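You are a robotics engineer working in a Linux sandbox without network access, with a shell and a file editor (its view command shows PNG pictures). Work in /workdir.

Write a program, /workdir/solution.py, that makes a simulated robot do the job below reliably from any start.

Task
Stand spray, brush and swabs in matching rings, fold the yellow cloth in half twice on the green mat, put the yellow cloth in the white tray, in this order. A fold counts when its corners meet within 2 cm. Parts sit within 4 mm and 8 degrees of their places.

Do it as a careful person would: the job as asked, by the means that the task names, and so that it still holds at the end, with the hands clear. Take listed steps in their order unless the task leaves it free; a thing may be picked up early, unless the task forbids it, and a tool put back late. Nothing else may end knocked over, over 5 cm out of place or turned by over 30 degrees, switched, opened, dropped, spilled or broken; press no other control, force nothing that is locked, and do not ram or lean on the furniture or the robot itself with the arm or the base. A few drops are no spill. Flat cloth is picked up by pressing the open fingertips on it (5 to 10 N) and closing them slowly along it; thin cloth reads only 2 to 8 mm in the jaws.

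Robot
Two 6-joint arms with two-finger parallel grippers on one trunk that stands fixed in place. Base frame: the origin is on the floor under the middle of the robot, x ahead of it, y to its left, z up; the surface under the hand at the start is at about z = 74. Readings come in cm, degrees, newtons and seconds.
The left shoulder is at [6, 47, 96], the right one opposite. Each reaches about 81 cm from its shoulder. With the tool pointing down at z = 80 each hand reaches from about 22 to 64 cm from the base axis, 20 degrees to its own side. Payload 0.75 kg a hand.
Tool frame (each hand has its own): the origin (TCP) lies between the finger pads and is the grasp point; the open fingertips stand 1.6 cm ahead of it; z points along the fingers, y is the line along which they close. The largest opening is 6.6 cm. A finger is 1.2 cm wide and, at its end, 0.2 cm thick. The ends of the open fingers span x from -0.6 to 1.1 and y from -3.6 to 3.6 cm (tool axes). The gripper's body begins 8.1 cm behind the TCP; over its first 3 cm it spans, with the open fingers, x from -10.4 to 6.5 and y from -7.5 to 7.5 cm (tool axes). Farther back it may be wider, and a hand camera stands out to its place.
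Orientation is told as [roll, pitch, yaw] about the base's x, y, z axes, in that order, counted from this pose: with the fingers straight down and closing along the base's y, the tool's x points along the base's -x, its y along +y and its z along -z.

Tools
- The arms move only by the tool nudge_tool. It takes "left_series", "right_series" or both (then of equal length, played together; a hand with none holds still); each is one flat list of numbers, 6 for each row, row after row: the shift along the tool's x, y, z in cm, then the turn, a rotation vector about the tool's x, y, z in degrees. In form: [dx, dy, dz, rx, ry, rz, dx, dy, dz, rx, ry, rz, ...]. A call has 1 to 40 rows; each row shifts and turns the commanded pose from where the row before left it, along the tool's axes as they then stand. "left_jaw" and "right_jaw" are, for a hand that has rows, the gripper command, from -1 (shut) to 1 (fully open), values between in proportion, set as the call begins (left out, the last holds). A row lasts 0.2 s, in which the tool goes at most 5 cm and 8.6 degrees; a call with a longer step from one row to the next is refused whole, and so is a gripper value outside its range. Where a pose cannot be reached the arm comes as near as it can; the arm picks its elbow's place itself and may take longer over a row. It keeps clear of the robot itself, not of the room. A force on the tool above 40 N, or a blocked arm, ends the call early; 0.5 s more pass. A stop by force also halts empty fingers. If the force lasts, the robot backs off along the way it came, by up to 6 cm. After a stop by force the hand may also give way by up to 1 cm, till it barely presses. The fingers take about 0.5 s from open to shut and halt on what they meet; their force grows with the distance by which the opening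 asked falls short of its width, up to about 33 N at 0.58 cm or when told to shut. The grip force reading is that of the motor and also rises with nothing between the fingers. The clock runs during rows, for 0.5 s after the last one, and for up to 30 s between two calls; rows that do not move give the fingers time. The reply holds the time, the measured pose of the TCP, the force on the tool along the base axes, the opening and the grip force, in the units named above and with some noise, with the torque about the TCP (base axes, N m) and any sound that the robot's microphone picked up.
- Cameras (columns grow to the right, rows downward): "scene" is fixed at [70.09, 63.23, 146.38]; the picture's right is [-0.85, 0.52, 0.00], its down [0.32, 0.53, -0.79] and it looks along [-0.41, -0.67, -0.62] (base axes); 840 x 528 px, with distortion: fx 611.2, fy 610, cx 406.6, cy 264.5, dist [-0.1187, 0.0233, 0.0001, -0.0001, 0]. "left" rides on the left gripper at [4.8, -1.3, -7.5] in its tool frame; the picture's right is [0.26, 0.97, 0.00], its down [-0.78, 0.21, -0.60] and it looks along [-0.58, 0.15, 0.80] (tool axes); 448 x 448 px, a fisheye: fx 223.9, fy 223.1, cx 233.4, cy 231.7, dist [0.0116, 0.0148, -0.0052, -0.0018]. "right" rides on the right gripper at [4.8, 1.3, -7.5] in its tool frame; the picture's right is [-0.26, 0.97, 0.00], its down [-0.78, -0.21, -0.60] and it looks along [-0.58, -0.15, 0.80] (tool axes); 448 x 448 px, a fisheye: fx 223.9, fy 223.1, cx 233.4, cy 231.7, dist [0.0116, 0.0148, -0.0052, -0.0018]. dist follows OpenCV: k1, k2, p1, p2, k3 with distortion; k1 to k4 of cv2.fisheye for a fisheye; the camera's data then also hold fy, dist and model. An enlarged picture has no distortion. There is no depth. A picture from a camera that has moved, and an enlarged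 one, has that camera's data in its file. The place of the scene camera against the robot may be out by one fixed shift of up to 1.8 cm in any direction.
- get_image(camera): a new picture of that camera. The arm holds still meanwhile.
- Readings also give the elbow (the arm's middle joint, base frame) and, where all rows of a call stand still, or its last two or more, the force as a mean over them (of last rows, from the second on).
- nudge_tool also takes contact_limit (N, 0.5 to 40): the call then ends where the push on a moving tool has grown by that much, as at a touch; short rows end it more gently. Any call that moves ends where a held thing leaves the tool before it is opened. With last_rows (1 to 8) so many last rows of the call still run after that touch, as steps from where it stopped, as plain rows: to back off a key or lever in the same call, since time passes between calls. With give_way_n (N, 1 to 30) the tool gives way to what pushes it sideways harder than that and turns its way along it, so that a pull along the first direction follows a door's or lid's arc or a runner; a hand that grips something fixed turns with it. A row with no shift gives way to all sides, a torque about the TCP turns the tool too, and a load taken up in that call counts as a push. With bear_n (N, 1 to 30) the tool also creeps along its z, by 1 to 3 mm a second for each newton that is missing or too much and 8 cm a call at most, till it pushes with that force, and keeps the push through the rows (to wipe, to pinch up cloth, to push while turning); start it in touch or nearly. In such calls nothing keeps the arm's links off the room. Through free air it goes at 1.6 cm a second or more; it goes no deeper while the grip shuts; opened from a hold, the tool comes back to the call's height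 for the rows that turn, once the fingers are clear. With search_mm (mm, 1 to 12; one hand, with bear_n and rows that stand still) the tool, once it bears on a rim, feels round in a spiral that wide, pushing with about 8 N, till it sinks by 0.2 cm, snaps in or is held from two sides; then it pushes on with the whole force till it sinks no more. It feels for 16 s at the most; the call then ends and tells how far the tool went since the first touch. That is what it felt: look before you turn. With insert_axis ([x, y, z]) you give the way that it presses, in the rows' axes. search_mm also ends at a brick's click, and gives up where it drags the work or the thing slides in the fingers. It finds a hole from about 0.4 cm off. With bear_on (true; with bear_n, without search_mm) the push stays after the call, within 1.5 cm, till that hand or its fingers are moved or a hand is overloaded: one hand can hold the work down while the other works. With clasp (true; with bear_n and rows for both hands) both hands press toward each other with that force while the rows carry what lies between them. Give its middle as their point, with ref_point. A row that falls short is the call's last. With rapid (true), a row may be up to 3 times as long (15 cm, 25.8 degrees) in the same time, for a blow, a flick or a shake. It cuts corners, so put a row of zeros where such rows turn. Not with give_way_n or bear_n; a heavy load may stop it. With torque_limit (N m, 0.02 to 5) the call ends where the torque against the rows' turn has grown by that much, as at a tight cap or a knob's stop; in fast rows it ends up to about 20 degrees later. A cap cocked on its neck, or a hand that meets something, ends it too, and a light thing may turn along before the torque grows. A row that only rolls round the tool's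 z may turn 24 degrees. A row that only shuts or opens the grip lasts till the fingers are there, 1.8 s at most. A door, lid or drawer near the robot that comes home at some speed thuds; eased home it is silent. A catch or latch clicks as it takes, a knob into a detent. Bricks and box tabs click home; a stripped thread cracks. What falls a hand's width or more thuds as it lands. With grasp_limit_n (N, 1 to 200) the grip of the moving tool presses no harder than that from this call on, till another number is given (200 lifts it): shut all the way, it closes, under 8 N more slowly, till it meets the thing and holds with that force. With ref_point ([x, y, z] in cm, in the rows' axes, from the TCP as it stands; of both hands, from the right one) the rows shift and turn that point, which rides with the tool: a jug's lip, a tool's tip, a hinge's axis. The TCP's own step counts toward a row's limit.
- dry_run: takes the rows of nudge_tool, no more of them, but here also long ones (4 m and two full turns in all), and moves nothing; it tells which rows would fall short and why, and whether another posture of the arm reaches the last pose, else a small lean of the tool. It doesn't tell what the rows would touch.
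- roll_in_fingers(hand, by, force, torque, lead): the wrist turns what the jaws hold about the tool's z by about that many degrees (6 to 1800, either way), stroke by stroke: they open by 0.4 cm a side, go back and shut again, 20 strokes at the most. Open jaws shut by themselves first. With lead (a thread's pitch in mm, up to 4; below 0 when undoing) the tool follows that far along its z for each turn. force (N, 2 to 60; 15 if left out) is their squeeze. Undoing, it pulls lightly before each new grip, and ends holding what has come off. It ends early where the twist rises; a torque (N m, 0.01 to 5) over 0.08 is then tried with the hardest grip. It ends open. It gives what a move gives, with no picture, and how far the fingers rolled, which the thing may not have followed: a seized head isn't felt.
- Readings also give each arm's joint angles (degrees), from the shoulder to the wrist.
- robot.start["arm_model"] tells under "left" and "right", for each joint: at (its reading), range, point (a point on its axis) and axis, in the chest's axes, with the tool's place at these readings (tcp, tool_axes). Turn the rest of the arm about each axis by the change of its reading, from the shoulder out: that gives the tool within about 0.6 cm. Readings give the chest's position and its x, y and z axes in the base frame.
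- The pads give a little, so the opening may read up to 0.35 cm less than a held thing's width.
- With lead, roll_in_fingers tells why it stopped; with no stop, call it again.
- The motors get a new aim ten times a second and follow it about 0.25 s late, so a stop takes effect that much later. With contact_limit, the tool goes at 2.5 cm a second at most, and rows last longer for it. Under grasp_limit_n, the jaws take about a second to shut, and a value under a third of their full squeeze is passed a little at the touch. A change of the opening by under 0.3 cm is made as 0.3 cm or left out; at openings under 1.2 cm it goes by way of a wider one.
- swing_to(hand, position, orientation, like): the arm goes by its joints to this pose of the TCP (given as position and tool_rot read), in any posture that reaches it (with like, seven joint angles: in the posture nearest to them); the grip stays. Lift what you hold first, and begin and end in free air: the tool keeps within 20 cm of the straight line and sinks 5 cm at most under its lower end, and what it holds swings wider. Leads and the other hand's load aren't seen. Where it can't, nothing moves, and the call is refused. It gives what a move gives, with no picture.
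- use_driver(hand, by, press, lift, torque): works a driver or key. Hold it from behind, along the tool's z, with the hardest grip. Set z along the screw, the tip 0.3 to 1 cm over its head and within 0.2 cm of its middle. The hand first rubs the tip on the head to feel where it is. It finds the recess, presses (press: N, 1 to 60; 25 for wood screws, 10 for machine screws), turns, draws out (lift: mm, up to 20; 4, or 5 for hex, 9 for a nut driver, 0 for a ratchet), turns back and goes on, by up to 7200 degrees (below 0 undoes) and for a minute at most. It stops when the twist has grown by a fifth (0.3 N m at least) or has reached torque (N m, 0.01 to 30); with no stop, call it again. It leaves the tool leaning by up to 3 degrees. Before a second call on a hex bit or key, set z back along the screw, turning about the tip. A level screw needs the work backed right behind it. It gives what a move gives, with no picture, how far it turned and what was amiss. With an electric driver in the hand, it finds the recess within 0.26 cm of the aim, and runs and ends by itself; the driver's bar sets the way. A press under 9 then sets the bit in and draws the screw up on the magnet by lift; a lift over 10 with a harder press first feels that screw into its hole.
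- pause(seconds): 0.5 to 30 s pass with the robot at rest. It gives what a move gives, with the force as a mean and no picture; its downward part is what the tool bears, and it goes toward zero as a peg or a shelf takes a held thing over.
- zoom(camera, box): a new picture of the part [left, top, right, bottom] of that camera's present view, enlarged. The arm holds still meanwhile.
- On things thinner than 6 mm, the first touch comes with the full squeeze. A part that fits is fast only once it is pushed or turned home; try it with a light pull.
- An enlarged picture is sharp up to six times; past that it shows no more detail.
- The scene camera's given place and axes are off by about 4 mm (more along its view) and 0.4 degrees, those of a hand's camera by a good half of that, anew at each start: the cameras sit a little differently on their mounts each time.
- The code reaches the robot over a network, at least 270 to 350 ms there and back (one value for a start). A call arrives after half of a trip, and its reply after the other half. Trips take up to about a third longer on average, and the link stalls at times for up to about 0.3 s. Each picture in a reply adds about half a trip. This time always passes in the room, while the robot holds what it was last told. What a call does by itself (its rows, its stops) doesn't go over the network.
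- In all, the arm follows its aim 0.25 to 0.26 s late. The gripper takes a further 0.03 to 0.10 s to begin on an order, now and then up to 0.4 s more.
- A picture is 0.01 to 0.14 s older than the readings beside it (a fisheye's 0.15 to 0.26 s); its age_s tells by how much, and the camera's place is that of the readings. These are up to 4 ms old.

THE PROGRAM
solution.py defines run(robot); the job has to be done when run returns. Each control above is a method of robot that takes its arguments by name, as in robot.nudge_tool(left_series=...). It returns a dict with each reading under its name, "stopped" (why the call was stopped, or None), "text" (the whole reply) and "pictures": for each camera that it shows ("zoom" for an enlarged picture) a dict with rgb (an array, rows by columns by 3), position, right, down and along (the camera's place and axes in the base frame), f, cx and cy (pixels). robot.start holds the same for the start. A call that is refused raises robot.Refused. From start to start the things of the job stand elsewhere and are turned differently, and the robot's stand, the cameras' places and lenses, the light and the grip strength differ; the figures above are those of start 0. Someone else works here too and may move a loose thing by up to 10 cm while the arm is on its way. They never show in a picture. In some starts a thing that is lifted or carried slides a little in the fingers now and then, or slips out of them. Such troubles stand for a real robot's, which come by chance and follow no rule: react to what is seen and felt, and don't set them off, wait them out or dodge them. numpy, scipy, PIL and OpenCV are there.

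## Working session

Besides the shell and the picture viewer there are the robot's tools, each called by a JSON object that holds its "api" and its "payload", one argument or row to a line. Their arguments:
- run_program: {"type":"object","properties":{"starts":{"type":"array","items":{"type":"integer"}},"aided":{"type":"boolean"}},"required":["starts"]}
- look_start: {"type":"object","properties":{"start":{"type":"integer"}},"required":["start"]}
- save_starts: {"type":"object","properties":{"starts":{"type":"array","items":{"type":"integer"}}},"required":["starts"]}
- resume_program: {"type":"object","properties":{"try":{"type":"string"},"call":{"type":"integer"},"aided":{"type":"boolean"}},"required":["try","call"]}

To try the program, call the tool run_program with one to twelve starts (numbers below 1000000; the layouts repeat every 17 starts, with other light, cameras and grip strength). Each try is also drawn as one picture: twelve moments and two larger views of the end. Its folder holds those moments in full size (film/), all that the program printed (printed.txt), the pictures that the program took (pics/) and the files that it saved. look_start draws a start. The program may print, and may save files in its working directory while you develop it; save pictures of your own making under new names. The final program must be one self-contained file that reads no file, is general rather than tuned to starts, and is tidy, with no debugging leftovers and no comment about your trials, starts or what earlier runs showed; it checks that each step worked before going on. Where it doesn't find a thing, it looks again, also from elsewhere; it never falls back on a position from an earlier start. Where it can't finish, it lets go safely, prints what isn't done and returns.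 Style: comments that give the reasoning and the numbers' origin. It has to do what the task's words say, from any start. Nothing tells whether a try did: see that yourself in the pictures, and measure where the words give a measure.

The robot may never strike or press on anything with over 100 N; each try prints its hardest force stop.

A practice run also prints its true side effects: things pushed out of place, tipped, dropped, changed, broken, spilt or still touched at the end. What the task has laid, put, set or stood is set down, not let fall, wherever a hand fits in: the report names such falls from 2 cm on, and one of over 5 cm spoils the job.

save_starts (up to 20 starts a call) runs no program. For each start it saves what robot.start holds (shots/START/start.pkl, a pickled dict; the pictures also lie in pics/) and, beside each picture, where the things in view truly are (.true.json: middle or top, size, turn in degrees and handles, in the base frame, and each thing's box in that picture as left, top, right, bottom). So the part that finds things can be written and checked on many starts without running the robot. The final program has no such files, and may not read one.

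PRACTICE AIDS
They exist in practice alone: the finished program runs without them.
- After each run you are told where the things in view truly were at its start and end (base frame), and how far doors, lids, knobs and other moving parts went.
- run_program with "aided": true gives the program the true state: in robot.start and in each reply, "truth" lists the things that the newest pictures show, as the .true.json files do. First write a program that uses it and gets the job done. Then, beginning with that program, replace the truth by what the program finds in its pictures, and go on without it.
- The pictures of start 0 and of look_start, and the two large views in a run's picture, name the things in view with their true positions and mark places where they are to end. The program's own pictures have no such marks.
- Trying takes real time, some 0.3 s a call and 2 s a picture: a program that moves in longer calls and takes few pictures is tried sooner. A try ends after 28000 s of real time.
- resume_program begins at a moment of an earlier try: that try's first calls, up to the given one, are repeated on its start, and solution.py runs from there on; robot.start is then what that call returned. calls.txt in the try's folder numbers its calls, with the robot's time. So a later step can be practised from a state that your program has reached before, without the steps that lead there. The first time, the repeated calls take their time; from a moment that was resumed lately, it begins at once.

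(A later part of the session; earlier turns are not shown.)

{"api": "run_program", "payload": {
  "starts": [0,24,38,64,70,100,105,128,141,153,177,191],
  "aided": true
}}

```text
start 0: the program ran to its end; ended at 216 s after 135 calls; force stops 0; side effects: none; picture: runs/025_start0/film.png
truly, at the start (base frame, cm): screen spray middle [61.4, -45.0, 79.6], turned 40.0 degrees; dust brush middle [69.0, -16.5, 78.2], turned 88.0 degrees; swab tube middle [67.9, -31.0, 78.0], turned -88.0 degrees; yellow cloth middle [46.0, 7.0, 74.3], its own corners [[27.6, 22.0, 74.3], [31.1, -10.2, 74.3], [63.3, -7.4, 74.3], [59.8, 24.8, 74.3]], 100% lying open; green mat top [47.3, 8.0, 74.2], turned 90.0 degrees; white tray top [39.1, -25.0, 74.4], turned 90.0 degrees; battery cell middle [34.8, -43.0, 75.5], turned -90.0 degrees; battery cell middle [38.8, -43.0, 75.5], turned 90.0 degrees; white tray middle [41.8, -25.0, 75.7], turned -90.0 degrees; battery cell middle [42.8, -43.0, 75.5], turned 90.0 degrees; battery cell middle [46.8, -43.0, 75.5], turned -90.0 degrees; cell rest middle [44.8, -43.0, 74.5], turned -90.0 degrees; battery cell middle [50.8, -43.0, 75.5], turned -90.0 degrees; battery cell middle [54.8, -43.0, 75.5], turned 90.0 degrees; lower battery shell middle [44.8, -64.0, 74.6], turned -90.0 degrees
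truly, at the end (base frame, cm): screen spray middle [61.4, -45.0, 79.6], turned 40.0 degrees; dust brush middle [69.0, -16.5, 78.2], turned 88.0 degrees; swab tube middle [67.9, -31.0, 78.0], turned -88.0 degrees; yellow cloth middle [39.0, -25.5, 74.9], its own corners [[30.9, -17.5, 74.9], [31.4, -17.8, 75.0], [31.4, -18.7, 75.3], [31.3, -17.7, 74.5]], 25% lying open; green mat top [47.3, 8.0, 74.2], turned 90.0 degrees; white tray top [39.1, -25.0, 74.4], turned 90.0 degrees; white tray middle [41.8, -25.0, 75.7], turned -90.0 degrees; battery cell middle [34.8, -43.0, 75.5], turned -90.0 degrees; battery cell middle [38.8, -43.0, 75.5], turned 90.0 degrees; battery cell middle [42.8, -43.0, 75.5], turned 90.0 degrees; cell rest middle [44.8, -43.0, 74.5], turned -90.0 degrees; battery cell middle [46.8, -43.0, 75.5], turned -90.0 degrees; battery cell middle [50.8, -43.0, 75.5], turned -90.0 degrees; battery cell middle [54.8, -43.0, 75.5], turned 90.0 degrees; port board middle [48.8, 58.8, 75.6], turned -90.0 degrees; phone battery middle [48.7, 65.4, 75.7], turned -90.0 degrees

start 24: the program ran to its end; ended at 235 s after 141 calls; force stops 0; side effects: none; picture: runs/025_start24/film.png
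truly, at the start (base frame, cm): screen spray middle [67.1, -28.9, 79.6], turned -89.0 degrees; dust brush middle [61.1, -39.8, 78.2], turned 88.0 degrees; swab tube middle [60.5, -25.8, 78.0], turned -92.0 degrees; yellow cloth middle [49.2, 7.8, 74.3], its own corners [[32.6, 24.6, 74.3], [32.7, -7.7, 74.3], [65.0, -8.3, 74.3], [64.9, 24.0, 74.3]], 100% lying open; green mat top [47.3, 8.0, 74.2], turned 90.0 degrees; white tray top [39.1, -25.0, 74.4], turned 90.0 degrees; minus contact middle [35.6, -83.1, 75.5], turned -90.0 degrees; bridge contact middle [42.2, -83.1, 75.5], turned -90.0 degrees; contact rest middle [44.8, -85.5, 74.5], turned -90.0 degrees; lower battery shell middle [44.8, -64.0, 74.6], turned -90.0 degrees; white tray middle [41.8, -25.0, 75.7], turned -90.0 degrees; upper battery shell middle [56.3, -64.0, 74.7], turned -90.0 degrees; battery cell middle [34.8, -43.0, 75.5], turned -90.0 degrees; battery cell middle [38.8, -43.0, 75.5], turned 90.0 degrees
truly, at the end (base frame, cm): screen spray middle [67.1, -28.9, 79.6], turned -89.0 degrees; dust brush middle [61.1, -39.8, 78.2], turned 88.0 degrees; swab tube middle [60.5, -25.8, 78.0], turned -92.0 degrees; yellow cloth middle [39.3, -28.1, 75.1], its own corners [[30.1, -20.8, 74.8], [37.8, -25.3, 74.7], [31.4, -23.4, 74.8], [31.1, -20.3, 74.5]], 26% lying open; green mat top [47.3, 8.0, 74.2], turned 90.0 degrees; white tray top [39.1, -25.5, 74.4], turned 90.0 degrees; white tray middle [41.8, -25.5, 75.7], turned -90.0 degrees; battery cell middle [34.8, -43.0, 75.5], turned -90.0 degrees; battery cell middle [38.8, -43.0, 75.5], turned 90.0 degrees; battery cell middle [42.8, -43.0, 75.5], turned 90.0 degrees; cell rest middle [44.8, -43.0, 74.5], turned -90.0 degrees; battery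 cell middle [46.8, -43.0, 75.5], turned -90.0 degrees; battery cell middle [50.8, -43.0, 75.5], turned -90.0 degrees; battery cell middle [54.8, -43.0, 75.5], turned 90.0 degrees; port board middle [48.8, 58.8, 75.6], turned -90.0 degrees; loudspeaker middle [54.7, 58.8, 75.7], turned -90.0 degrees

start 38: the program ran to its end; ended at 223 s after 136 calls; force stops 0; side effects: none; picture: runs/025_start38/film.png
truly, at the start (base frame, cm): screen spray middle [63.7, -40.5, 79.6], turned -136.0 degrees; dust brush middle [59.7, -25.6, 78.2], turned -145.0 degrees; swab tube middle [68.8, -22.5, 78.0], turned -136.0 degrees; yellow cloth middle [47.5, 6.2, 74.3], its own corners [[29.7, 21.9, 74.3], [32.0, -10.4, 74.3], [64.2, -8.8, 74.3], [62.0, 23.4, 74.3]], 100% lying open; green mat top [47.3, 3.0, 74.2], turned 90.0 degrees; white tray top [39.1, -30.0, 74.4], turned 90.0 degrees; minus contact middle [35.6, -88.1, 75.5], turned -90.0 degrees; bridge contact middle [42.2, -88.1, 75.5], turned -90.0 degrees; lower battery shell middle [44.8, -69.0, 74.6], turned -90.0 degrees; contact rest middle [44.8, -90.5, 74.5], turned -90.0 degrees; battery cell middle [34.8, -48.0, 75.5], turned -90.0 degrees; upper battery shell middle [56.3, -69.0, 74.7], turned -90.0 degrees; battery cell middle [38.8, -48.0, 75.5], turned 90.0 degrees; battery cell middle [42.8, -48.0, 75.5], turned 90.0 degrees; cell rest middle [44.8, -48.0, 74.5], turned -90.0 degrees
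truly, at the end (base frame, cm): screen spray middle [63.7, -40.5, 79.6], turned -136.0 degrees; dust brush middle [59.7, -25.6, 78.2], turned -145.0 degrees; swab tube middle [68.8, -22.5, 78.0], turned -136.0 degrees; yellow cloth middle [38.9, -30.1, 74.9], its own corners [[31.0, -21.9, 74.7], [30.7, -22.9, 74.9], [30.6, -23.8, 75.0], [31.6, -22.1, 74.5]], 27% lying open; green mat top [47.3, 3.0, 74.2], turned 90.0 degrees; white tray top [39.1, -30.0, 74.4], turned 90.0 degrees; white tray middle [41.8, -30.0, 75.7], turned -90.0 degrees; battery cell middle [34.8, -48.0, 75.5], turned -90.0 degrees; battery cell middle [38.8, -48.0, 75.5], turned 90.0 degrees; battery cell middle [42.8, -48.0, 75.5], turned 90.0 degrees; cell rest middle [44.8, -48.0, 74.5], turned -90.0 degrees; battery cell middle [46.8, -48.0, 75.5], turned -90.0 degrees; battery cell middle [50.8, -48.0, 75.5], turned -90.0 degrees; battery cell middle [54.8, -48.0, 75.5], turned 90.0 degrees; port board middle [48.8, 53.8, 75.6], turned -90.0 degrees; loudspeaker middle [54.7, 53.8, 75.7], turned -90.0 degrees

start 64: the program ran to its end; ended at 202 s after 117 calls; force stops 0; side effects: none; picture: runs/025_start64/film.png
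truly, at the start (base frame, cm): screen spray middle [66.5, -18.6, 79.6], turned 165.0 degrees; dust brush middle [65.7, -30.4, 78.2], turned -76.0 degrees; swab tube middle [60.9, -41.2, 78.0], turned 7.0 degrees; yellow cloth middle [45.7, 5.7, 74.3], its own corners [[27.6, 21.0, 74.3], [30.5, -11.2, 74.3], [62.7, -9.0, 74.3], [59.8, 23.2, 74.3]], 100% lying open; green mat top [47.3, 8.0, 74.2], turned 90.0 degrees; white tray top [39.1, -25.0, 74.4], turned 90.0 degrees; white tray middle [41.8, -25.0, 75.7], turned -90.0 degrees; battery cell middle [38.8, -43.0, 75.5], turned 90.0 degrees; battery cell middle [34.8, -43.0, 75.5], turned -90.0 degrees; battery cell middle [42.8, -43.0, 75.5], turned 90.0 degrees; battery cell middle [46.8, -43.0, 75.5], turned -90.0 degrees; cell rest middle [44.8, -43.0, 74.5], turned -90.0 degrees; battery cell middle [50.8, -43.0, 75.5], turned -90.0 degrees; battery cell middle [54.8, -43.0, 75.5], turned 90.0 degrees
truly, at the end (base frame, cm): screen spray middle [66.5, -18.6, 79.6], turned 165.0 degrees; dust brush middle [65.7, -30.4, 78.2], turned -76.0 degrees; swab tube middle [60.9, -41.2, 78.0], turned 7.0 degrees; yellow cloth middle [38.0, -26.1, 75.1], its own corners [[29.2, -18.5, 75.0], [38.5, -22.5, 75.4], [39.7, -22.0, 74.9], [29.8, -18.8, 74.5]], 25% lying open; green mat top [47.3, 8.0, 74.2], turned 90.0 degrees; white tray top [39.1, -25.0, 74.4], turned 90.0 degrees; white tray middle [41.8, -25.0, 75.7], turned -90.0 degrees; battery cell middle [34.8, -43.0, 75.5], turned -90.0 degrees; battery cell middle [38.8, -43.0, 75.5], turned 90.0 degrees; battery cell middle [42.8, -43.0, 75.5], turned 90.0 degrees; cell rest middle [44.8, -43.0, 74.5], turned -90.0 degrees; battery cell middle [46.8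, -43.0, 75.5], turned -90.0 degrees; battery cell middle [50.8, -43.0, 75.5], turned -90.0 degrees; battery cell middle [54.8, -43.0, 75.5], turned 90.0 degrees; port board middle [48.8, 58.8, 75.6], turned -90.0 degrees; loudspeaker middle [54.7, 58.8, 75.7], turned -90.0 degrees

start 70: the program ran to its end; ended at 222 s after 129 calls; force stops 0; side effects: none; picture: runs/025_start70/film.png
truly, at the start (base frame, cm): screen spray middle [71.4, -23.9, 79.6], turned 0.0 degrees; dust brush middle [58.7, -35.9, 78.2], turned -178.0 degrees; swab tube middle [58.8, -26.3, 78.0], turned -145.0 degrees; yellow cloth middle [50.5, -1.5, 74.3], its own corners [[31.9, 13.1, 74.3], [35.9, -18.9, 74.3], [68.0, -15.5, 74.3], [64.0, 16.5, 74.3]], 100% lying open; green mat top [47.3, -2.0, 74.2], turned 90.0 degrees; white tray top [39.1, -35.0, 74.4], turned 90.0 degrees; white tray middle [41.8, -35.0, 75.7], turned -90.0 degrees; battery cell middle [42.8, -53.0, 75.5], turned 90.0 degrees; battery cell middle [46.8, -53.0, 75.5], turned -90.0 degrees; battery cell middle [38.8, -53.0, 75.5], turned 90.0 degrees; battery cell middle [50.8, -53.0, 75.5], turned -90.0 degrees; battery cell middle [34.8, -53.0, 75.5], turned -90.0 degrees; cell rest middle [44.8, -53.0, 74.5], turned -90.0 degrees; battery cell middle [54.8, -53.0, 75.5], turned 90.0 degrees
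truly, at the end (base frame, cm): screen spray middle [71.4, -23.9, 79.6], turned 0.0 degrees; dust brush middle [58.7, -35.9, 78.2], turned -178.0 degrees; swab tube middle [58.8, -26.3, 78.0], turned -145.0 degrees; yellow cloth middle [38.8, -34.7, 75.1], its own corners [[30.5, -26.4, 74.7], [31.2, -26.9, 74.9], [29.9, -31.4, 74.8], [31.3, -27.0, 74.5]], 27% lying open; green mat top [47.3, -2.0, 74.2], turned 90.0 degrees; white tray top [39.1, -35.0, 74.4], turned 90.0 degrees; white tray middle [41.8, -35.0, 75.7], turned -90.0 degrees; battery cell middle [34.8, -53.0, 75.5], turned -90.0 degrees; battery cell middle [38.8, -53.0, 75.5], turned 90.0 degrees; battery cell middle [42.8, -53.0, 75.5], turned 90.0 degrees; cell rest middle [44.8, -53.0, 74.5], turned -90.0 degrees; battery cell middle [46.8, -53.0, 75.5], turned -90.0 degrees; battery cell middle [50.8, -53.0, 75.5], turned -90.0 degrees; battery cell middle [54.8, -53.0, 75.5], turned 90.0 degrees; port board middle [48.8, 48.8, 75.6], turned -90.0 degrees; phone battery middle [48.7, 55.4, 75.7], turned -90.0 degrees

start 100: the program ran to its end; ended at 188 s after 117 calls; force stops 0; side effects: none; picture: runs/025_start100/film.png
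truly, at the start (base frame, cm): screen spray middle [65.6, -42.1, 79.6], turned 99.0 degrees; dust brush middle [62.4, -29.7, 78.2], turned -149.0 degrees; swab tube middle [59.4, -42.3, 78.0], turned 51.0 degrees; yellow cloth middle [46.4, 0.3, 74.3], its own corners [[29.2, 16.6, 74.3], [30.3, -15.7, 74.3], [62.6, -15.3, 74.3], [61.5, 17.0, 74.3]], 100% lying open; green mat top [47.3, -2.0, 74.2], turned 90.0 degrees; white tray top [39.1, -35.0, 74.4], turned 90.0 degrees; battery cell middle [34.8, -53.0, 75.5], turned -90.0 degrees; battery cell middle [38.8, -53.0, 75.5], turned 90.0 degrees; white tray middle [41.8, -35.0, 75.7], turned -90.0 degrees; battery cell middle [42.8, -53.0, 75.5], turned 90.0 degrees; battery cell middle [46.8, -53.0, 75.5], turned -90.0 degrees; cell rest middle [44.8, -53.0, 74.5], turned -90.0 degrees; battery cell middle [50.8, -53.0, 75.5], turned -90.0 degrees; battery cell middle [54.8, -53.0, 75.5], turned 90.0 degrees
truly, at the end (base frame, cm): screen spray middle [65.6, -42.1, 79.6], turned 99.0 degrees; dust brush middle [62.4, -29.7, 78.2], turned -149.0 degrees; swab tube middle [59.4, -42.3, 78.0], turned 51.0 degrees; yellow cloth middle [38.1, -35.8, 75.0], its own corners [[29.4, -28.4, 74.7], [29.6, -29.0, 74.9], [30.5, -30.6, 75.0], [30.5, -27.0, 74.5]], 26% lying open; green mat top [47.3, -2.0, 74.2], turned 90.0 degrees; white tray top [39.1, -35.0, 74.4], turned 90.0 degrees; white tray middle [41.8, -35.0, 75.7], turned -90.0 degrees; battery cell middle [34.8, -53.0, 75.5], turned -90.0 degrees; battery cell middle [38.8, -53.0, 75.5], turned 90.0 degrees; battery cell middle [42.8, -53.0, 75.5], turned 90.0 degrees; cell rest middle [44.8, -53.0, 74.5], turned -90.0 degrees; battery cell middle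 [46.8, -53.0, 75.5], turned -90.0 degrees; battery cell middle [50.8, -53.0, 75.5], turned -90.0 degrees; battery cell middle [54.8, -53.0, 75.5], turned 90.0 degrees; port board middle [48.8, 48.8, 75.6], turned -90.0 degrees; phone battery middle [48.7, 55.4, 75.7], turned -90.0 degrees

start 105: the program ran to its end; ended at 219 s after 125 calls; force stops 0; side effects: none; picture: runs/025_start105/film.png
truly, at the start (base frame, cm): screen spray middle [63.0, -22.0, 79.6], turned 85.0 degrees; dust brush middle [58.3, -20.8, 78.2], turned 3.0 degrees; swab tube middle [67.3, -28.1, 78.0], turned 127.0 degrees; yellow cloth middle [45.0, 7.6, 74.3], its own corners [[26.8, 22.7, 74.3], [30.0, -9.4, 74.3], [62.2, -6.9, 74.3], [58.9, 25.3, 74.3]], 100% lying open; green mat top [47.3, 8.0, 74.2], turned 90.0 degrees; white tray top [39.1, -25.0, 74.4], turned 90.0 degrees; white tray middle [41.8, -25.0, 75.7], turned -90.0 degrees; battery cell middle [42.8, -43.0, 75.5], turned 90.0 degrees; battery cell middle [38.8, -43.0, 75.5], turned 90.0 degrees; battery cell middle [46.8, -43.0, 75.5], turned -90.0 degrees; battery cell middle [34.8, -43.0, 75.5], turned -90.0 degrees; cell rest middle [44.8, -43.0, 74.5], turned -90.0 degrees; battery cell middle [50.8, -43.0, 75.5], turned -90.0 degrees; battery cell middle [54.8, -43.0, 75.5], turned 90.0 degrees
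truly, at the end (base frame, cm): screen spray middle [63.0, -22.0, 79.6], turned 85.0 degrees; dust brush middle [58.3, -20.8, 78.2], turned 3.0 degrees; swab tube middle [67.3, -28.1, 78.0], turned 127.0 degrees; yellow cloth middle [39.2, -25.4, 74.9], its own corners [[31.0, -18.2, 74.7], [31.9, -16.8, 74.9], [31.9, -17.2, 75.1], [31.5, -18.1, 74.5]], 26% lying open; green mat top [47.3, 8.0, 74.2], turned 90.0 degrees; white tray top [39.1, -25.0, 74.4], turned 90.0 degrees; white tray middle [41.8, -25.0, 75.7], turned -90.0 degrees; battery cell middle [34.8, -43.0, 75.5], turned -90.0 degrees; battery cell middle [38.8, -43.0, 75.5], turned 90.0 degrees; battery cell middle [42.8, -43.0, 75.5], turned 90.0 degrees; cell rest middle [44.8, -43.0, 74.5], turned -90.0 degrees; battery cell middle [46.8, -43.0, 75.5], turned -90.0 degrees; battery cell middle [50.8, -43.0, 75.5], turned -90.0 degrees; battery cell middle [54.8, -43.0, 75.5], turned 90.0 degrees; port board middle [48.8, 58.8, 75.6], turned -90.0 degrees; loudspeaker middle [54.7, 58.8, 75.7], turned -90.0 degrees

start 128: the program ran to its end; ended at 234 s after 148 calls; force stops 0; side effects: none; picture: runs/025_start128/film.png
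truly, at the start (base frame, cm): screen spray middle [60.0, -22.8, 79.6], turned 149.0 degrees; dust brush middle [60.8, -35.2, 78.2], turned -93.0 degrees; swab tube middle [68.4, -33.7, 78.0], turned -13.0 degrees; yellow cloth middle [45.0, 10.9, 74.3], its own corners [[26.7, 25.9, 74.3], [30.1, -6.2, 74.3], [62.2, -3.5, 74.3], [58.8, 28.6, 74.3]], 100% lying open; green mat top [47.3, 8.0, 74.2], turned 90.0 degrees; white tray top [39.1, -25.0, 74.4], turned 90.0 degrees; battery cell middle [42.8, -43.0, 75.5], turned 90.0 degrees; battery cell middle [38.8, -43.0, 75.5], turned 90.0 degrees; battery cell middle [46.8, -43.0, 75.5], turned -90.0 degrees; battery cell middle [34.8, -43.0, 75.5], turned -90.0 degrees; cell rest middle [44.8, -43.0, 74.5], turned -90.0 degrees; battery cell middle [50.8, -43.0, 75.5], turned -90.0 degrees; battery cell middle [54.8, -43.0, 75.5], turned 90.0 degrees; white tray middle [41.8, -25.0, 75.7], turned -90.0 degrees; lower battery shell middle [44.8, -64.0, 74.6], turned -90.0 degrees; upper battery shell middle [56.3, -64.0, 74.7], turned -90.0 degrees
truly, at the end (base frame, cm): screen spray middle [60.0, -22.8, 79.6], turned 149.0 degrees; dust brush middle [60.8, -35.2, 78.2], turned -93.0 degrees; swab tube middle [68.4, -33.7, 78.0], turned -13.0 degrees; yellow cloth middle [38.9, -24.0, 75.1], its own corners [[33.1, -15.1, 75.1], [32.8, -15.1, 75.9], [32.9, -15.9, 75.2], [33.7, -15.2, 74.5]], 25% lying open; green mat top [47.3, 8.0, 74.2], turned 90.0 degrees; white tray top [39.1, -25.0, 74.4], turned 90.0 degrees; white tray middle [41.8, -25.0, 75.7], turned -90.0 degrees; battery cell middle [34.8, -43.0, 75.5], turned -90.0 degrees; battery cell middle [38.8, -43.0, 75.5], turned 90.0 degrees; battery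 cell middle [42.8, -43.0, 75.5], turned 90.0 degrees; cell rest middle [44.8, -43.0, 74.5], turned -90.0 degrees; battery cell middle [46.8, -43.0, 75.5], turned -90.0 degrees; battery cell middle [50.8, -43.0, 75.5], turned -90.0 degrees; battery cell middle [54.8, -43.0, 75.5], turned 90.0 degrees; port board middle [48.8, 58.8, 75.6], turned -90.0 degrees; phone battery middle [48.7, 65.4, 75.7], turned -90.0 degrees

start 141: the program ran to its end; ended at 185 s after 115 calls; force stops 0; side effects: none; picture: runs/025_start141/film.png
truly, at the start (base frame, cm): screen spray middle [72.9, -24.1, 79.6], turned 88.0 degrees; dust brush middle [60.4, -28.3, 78.2], turned -36.0 degrees; swab tube middle [61.7, -41.7, 78.0], turned 133.0 degrees; yellow cloth middle [48.7, -3.0, 74.3], its own corners [[29.2, 10.5, 74.3], [35.2, -21.3, 74.3], [67.0, -16.0, 74.3], [61.1, 15.8, 74.3]], 100% lying open; green mat top [47.3, -2.0, 74.2], turned 90.0 degrees; white tray top [39.1, -35.0, 74.4], turned 90.0 degrees; white tray middle [41.8, -35.0, 75.7], turned -90.0 degrees; battery cell middle [34.8, -53.0, 75.5], turned -90.0 degrees; battery cell middle [38.8, -53.0, 75.5], turned 90.0 degrees; battery cell middle [42.8, -53.0, 75.5], turned 90.0 degrees; battery cell middle [46.8, -53.0, 75.5], turned -90.0 degrees; cell rest middle [44.8, -53.0, 74.5], turned -90.0 degrees; battery cell middle [50.8, -53.0, 75.5], turned -90.0 degrees; battery cell middle [54.8, -53.0, 75.5], turned 90.0 degrees
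truly, at the end (base frame, cm): screen spray middle [72.9, -24.1, 79.6], turned 88.0 degrees; dust brush middle [60.4, -28.3, 78.2], turned -36.0 degrees; swab tube middle [61.7, -41.7, 78.0], turned 133.0 degrees; yellow cloth middle [38.9, -34.9, 75.0], its own corners [[29.7, -27.1, 74.7], [41.6, -35.3, 74.7], [38.3, -34.2, 74.7], [30.4, -27.2, 74.5]], 27% lying open; green mat top [47.3, -2.0, 74.2], turned 90.0 degrees; white tray top [39.1, -35.0, 74.4], turned 90.0 degrees; white tray middle [41.8, -35.0, 75.7], turned -90.0 degrees; battery cell middle [34.8, -53.0, 75.5], turned -90.0 degrees; battery cell middle [38.8, -53.0, 75.5], turned 90.0 degrees; battery cell middle [42.8, -53.0, 75.5], turned 90.0 degrees; cell rest middle [44.8, -53.0, 74.5], turned -90.0 degrees; battery cell middle [46.8, -53.0, 75.5], turned -90.0 degrees; battery cell middle [50.8, -53.0, 75.5], turned -90.0 degrees; battery cell middle [54.8, -53.0, 75.5], turned 90.0 degrees; phone battery middle [48.7, 55.4, 75.7], turned -90.0 degrees; module rest middle [53.3, 53.0, 74.7], turned -90.0 degrees

start 153: the program ran to its end; ended at 251 s after 146 calls; force stops 0; side effects: none; picture: runs/025_start153/film.png
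truly, at the start (base frame, cm): screen spray middle [61.4, -45.0, 79.6], turned 40.0 degrees; dust brush middle [69.0, -16.5, 78.2], turned 88.0 degrees; swab tube middle [67.9, -31.0, 78.0], turned -88.0 degrees; yellow cloth middle [46.0, 7.0, 74.3], its own corners [[27.6, 22.0, 74.3], [31.1, -10.2, 74.3], [63.3, -7.4, 74.3], [59.8, 24.8, 74.3]], 100% lying open; green mat top [47.3, 8.0, 74.2], turned 90.0 degrees; white tray top [39.1, -25.0, 74.4], turned 90.0 degrees; white tray middle [41.8, -25.0, 75.7], turned -90.0 degrees; battery cell middle [42.8, -43.0, 75.5], turned 90.0 degrees; battery cell middle [38.8, -43.0, 75.5], turned 90.0 degrees; battery cell middle [46.8, -43.0, 75.5], turned -90.0 degrees; battery cell middle [34.8, -43.0, 75.5], turned -90.0 degrees; cell rest middle [44.8, -43.0, 74.5], turned -90.0 degrees; battery cell middle [50.8, -43.0, 75.5], turned -90.0 degrees; battery cell middle [54.8, -43.0, 75.5], turned 90.0 degrees
truly, at the end (base frame, cm): screen spray middle [61.4, -45.0, 79.6], turned 40.0 degrees; dust brush middle [69.0, -16.5, 78.2], turned 88.0 degrees; swab tube middle [67.9, -31.0, 78.0], turned -88.0 degrees; yellow cloth middle [39.7, -26.2, 74.9], its own corners [[32.2, -18.0, 74.7], [32.8, -17.5, 75.1], [32.6, -18.6, 75.1], [33.1, -17.8, 74.5]], 26% lying open; green mat top [47.3, 8.0, 74.2], turned 90.0 degrees; white tray top [39.1, -25.0, 74.4], turned 90.0 degrees; white tray middle [41.8, -25.0, 75.7], turned -90.0 degrees; battery cell middle [34.8, -43.0, 75.5], turned -90.0 degrees; battery cell middle [38.8, -43.0, 75.5], turned 90.0 degrees; battery cell middle [42.8, -43.0, 75.5], turned 90.0 degrees; cell rest middle [44.8, -43.0, 74.5], turned -90.0 degrees; battery cell middle [46.8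, -43.0, 75.5], turned -90.0 degrees; battery cell middle [50.8, -43.0, 75.5], turned -90.0 degrees; battery cell middle [54.8, -43.0, 75.5], turned 90.0 degrees; port board middle [48.8, 58.8, 75.6], turned -90.0 degrees; phone battery middle [48.7, 65.4, 75.7], turned -90.0 degrees

start 177: the program ran to its end; ended at 230 s after 143 calls; force stops 0; side effects: none; picture: runs/025_start177/film.png
truly, at the start (base frame, cm): screen spray middle [67.1, -28.9, 79.6], turned -89.0 degrees; dust brush middle [61.1, -39.8, 78.2], turned 88.0 degrees; swab tube middle [60.6, -25.8, 78.0], turned -92.0 degrees; yellow cloth middle [49.2, 7.8, 74.3], its own corners [[32.6, 24.6, 74.3], [32.7, -7.7, 74.3], [65.0, -8.3, 74.3], [64.9, 24.0, 74.3]], 100% lying open; green mat top [47.3, 8.0, 74.2], turned 90.0 degrees; white tray top [39.1, -25.0, 74.4], turned 90.0 degrees; white tray middle [41.8, -25.0, 75.7], turned -90.0 degrees; battery cell middle [34.8, -43.0, 75.5], turned -90.0 degrees; battery cell middle [38.8, -43.0, 75.5], turned 90.0 degrees; battery cell middle [42.8, -43.0, 75.5], turned 90.0 degrees; battery cell middle [46.8, -43.0, 75.5], turned -90.0 degrees; cell rest middle [44.8, -43.0, 74.5], turned -90.0 degrees; battery cell middle [50.8, -43.0, 75.5], turned -90.0 degrees; battery cell middle [54.8, -43.0, 75.5], turned 90.0 degrees
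truly, at the end (base frame, cm): screen spray middle [67.1, -28.9, 79.6], turned -89.0 degrees; dust brush middle [61.1, -39.8, 78.2], turned 88.0 degrees; swab tube middle [60.6, -25.8, 78.0], turned -92.0 degrees; yellow cloth middle [38.6, -25.7, 74.9], its own corners [[30.2, -18.5, 74.7], [30.4, -18.3, 75.0], [30.5, -19.4, 75.4], [30.9, -18.0, 74.5]], 26% lying open; green mat top [47.3, 8.0, 74.2], turned 90.0 degrees; white tray top [39.1, -25.0, 74.4], turned 90.0 degrees; white tray middle [41.8, -25.0, 75.7], turned -90.0 degrees; battery cell middle [34.8, -43.0, 75.5], turned -90.0 degrees; battery cell middle [38.8, -43.0, 75.5], turned 90.0 degrees; battery cell middle [42.8, -43.0, 75.5], turned 90.0 degrees; cell rest middle [44.8, -43.0, 74.5], turned -90.0 degrees; battery cell middle [46.8, -43.0, 75.5], turned -90.0 degrees; battery cell middle [50.8, -43.0, 75.5], turned -90.0 degrees; battery cell middle [54.8, -43.0, 75.5], turned 90.0 degrees; port board middle [48.8, 58.8, 75.6], turned -90.0 degrees; phone battery middle [48.7, 65.4, 75.7], turned -90.0 degrees

start 191: the program ran to its end; ended at 236 s after 146 calls; force stops 0; side effects: none; picture: runs/025_start191/film.png
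truly, at the start (base frame, cm): screen spray middle [63.7, -40.5, 79.6], turned -136.0 degrees; dust brush middle [59.7, -25.6, 78.2], turned -145.0 degrees; swab tube middle [68.8, -22.5, 78.0], turned -136.0 degrees; yellow cloth middle [47.5, 6.2, 74.3], its own corners [[29.7, 21.9, 74.3], [32.0, -10.4, 74.3], [64.2, -8.8, 74.3], [62.0, 23.4, 74.3]], 100% lying open; green mat top [47.3, 3.0, 74.2], turned 90.0 degrees; white tray top [39.1, -30.0, 74.4], turned 90.0 degrees; white tray middle [41.8, -30.0, 75.7], turned -90.0 degrees; battery cell middle [34.8, -48.0, 75.5], turned -90.0 degrees; battery cell middle [38.8, -48.0, 75.5], turned 90.0 degrees; battery cell middle [42.8, -48.0, 75.5], turned 90.0 degrees; battery cell middle [46.8, -48.0, 75.5], turned -90.0 degrees; cell rest middle [44.8, -48.0, 74.5], turned -90.0 degrees; battery cell middle [50.8, -48.0, 75.5], turned -90.0 degrees; battery cell middle [54.8, -48.0, 75.5], turned 90.0 degrees
truly, at the end (base frame, cm): screen spray middle [63.7, -40.5, 79.6], turned -136.0 degrees; dust brush middle [59.7, -25.6, 78.2], turned -145.0 degrees; swab tube middle [68.8, -22.5, 78.0], turned -136.0 degrees; yellow cloth middle [39.8, -31.3, 75.0], its own corners [[31.9, -24.0, 75.2], [33.7, -22.6, 75.0], [32.8, -23.3, 75.0], [33.2, -25.2, 74.8]], 26% lying open; green mat top [47.3, 3.0, 74.2], turned 90.0 degrees; white tray top [39.1, -30.0, 74.4], turned 90.0 degrees; white tray middle [41.8, -30.0, 75.7], turned -90.0 degrees; battery cell middle [34.8, -48.0, 75.5], turned -90.0 degrees; battery cell middle [38.8, -48.0, 75.5], turned 90.0 degrees; battery cell middle [42.8, -48.0, 75.5], turned 90.0 degrees; cell rest middle [44.8, -48.0, 74.5], turned -90.0 degrees; battery cell middle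 [46.8, -48.0, 75.5], turned -90.0 degrees; battery cell middle [50.8, -48.0, 75.5], turned -90.0 degrees; battery cell middle [54.8, -48.0, 75.5], turned 90.0 degrees; port board middle [48.8, 53.8, 75.6], turned -90.0 degrees; phone battery middle [48.7, 60.4, 75.7], turned -90.0 degrees
```

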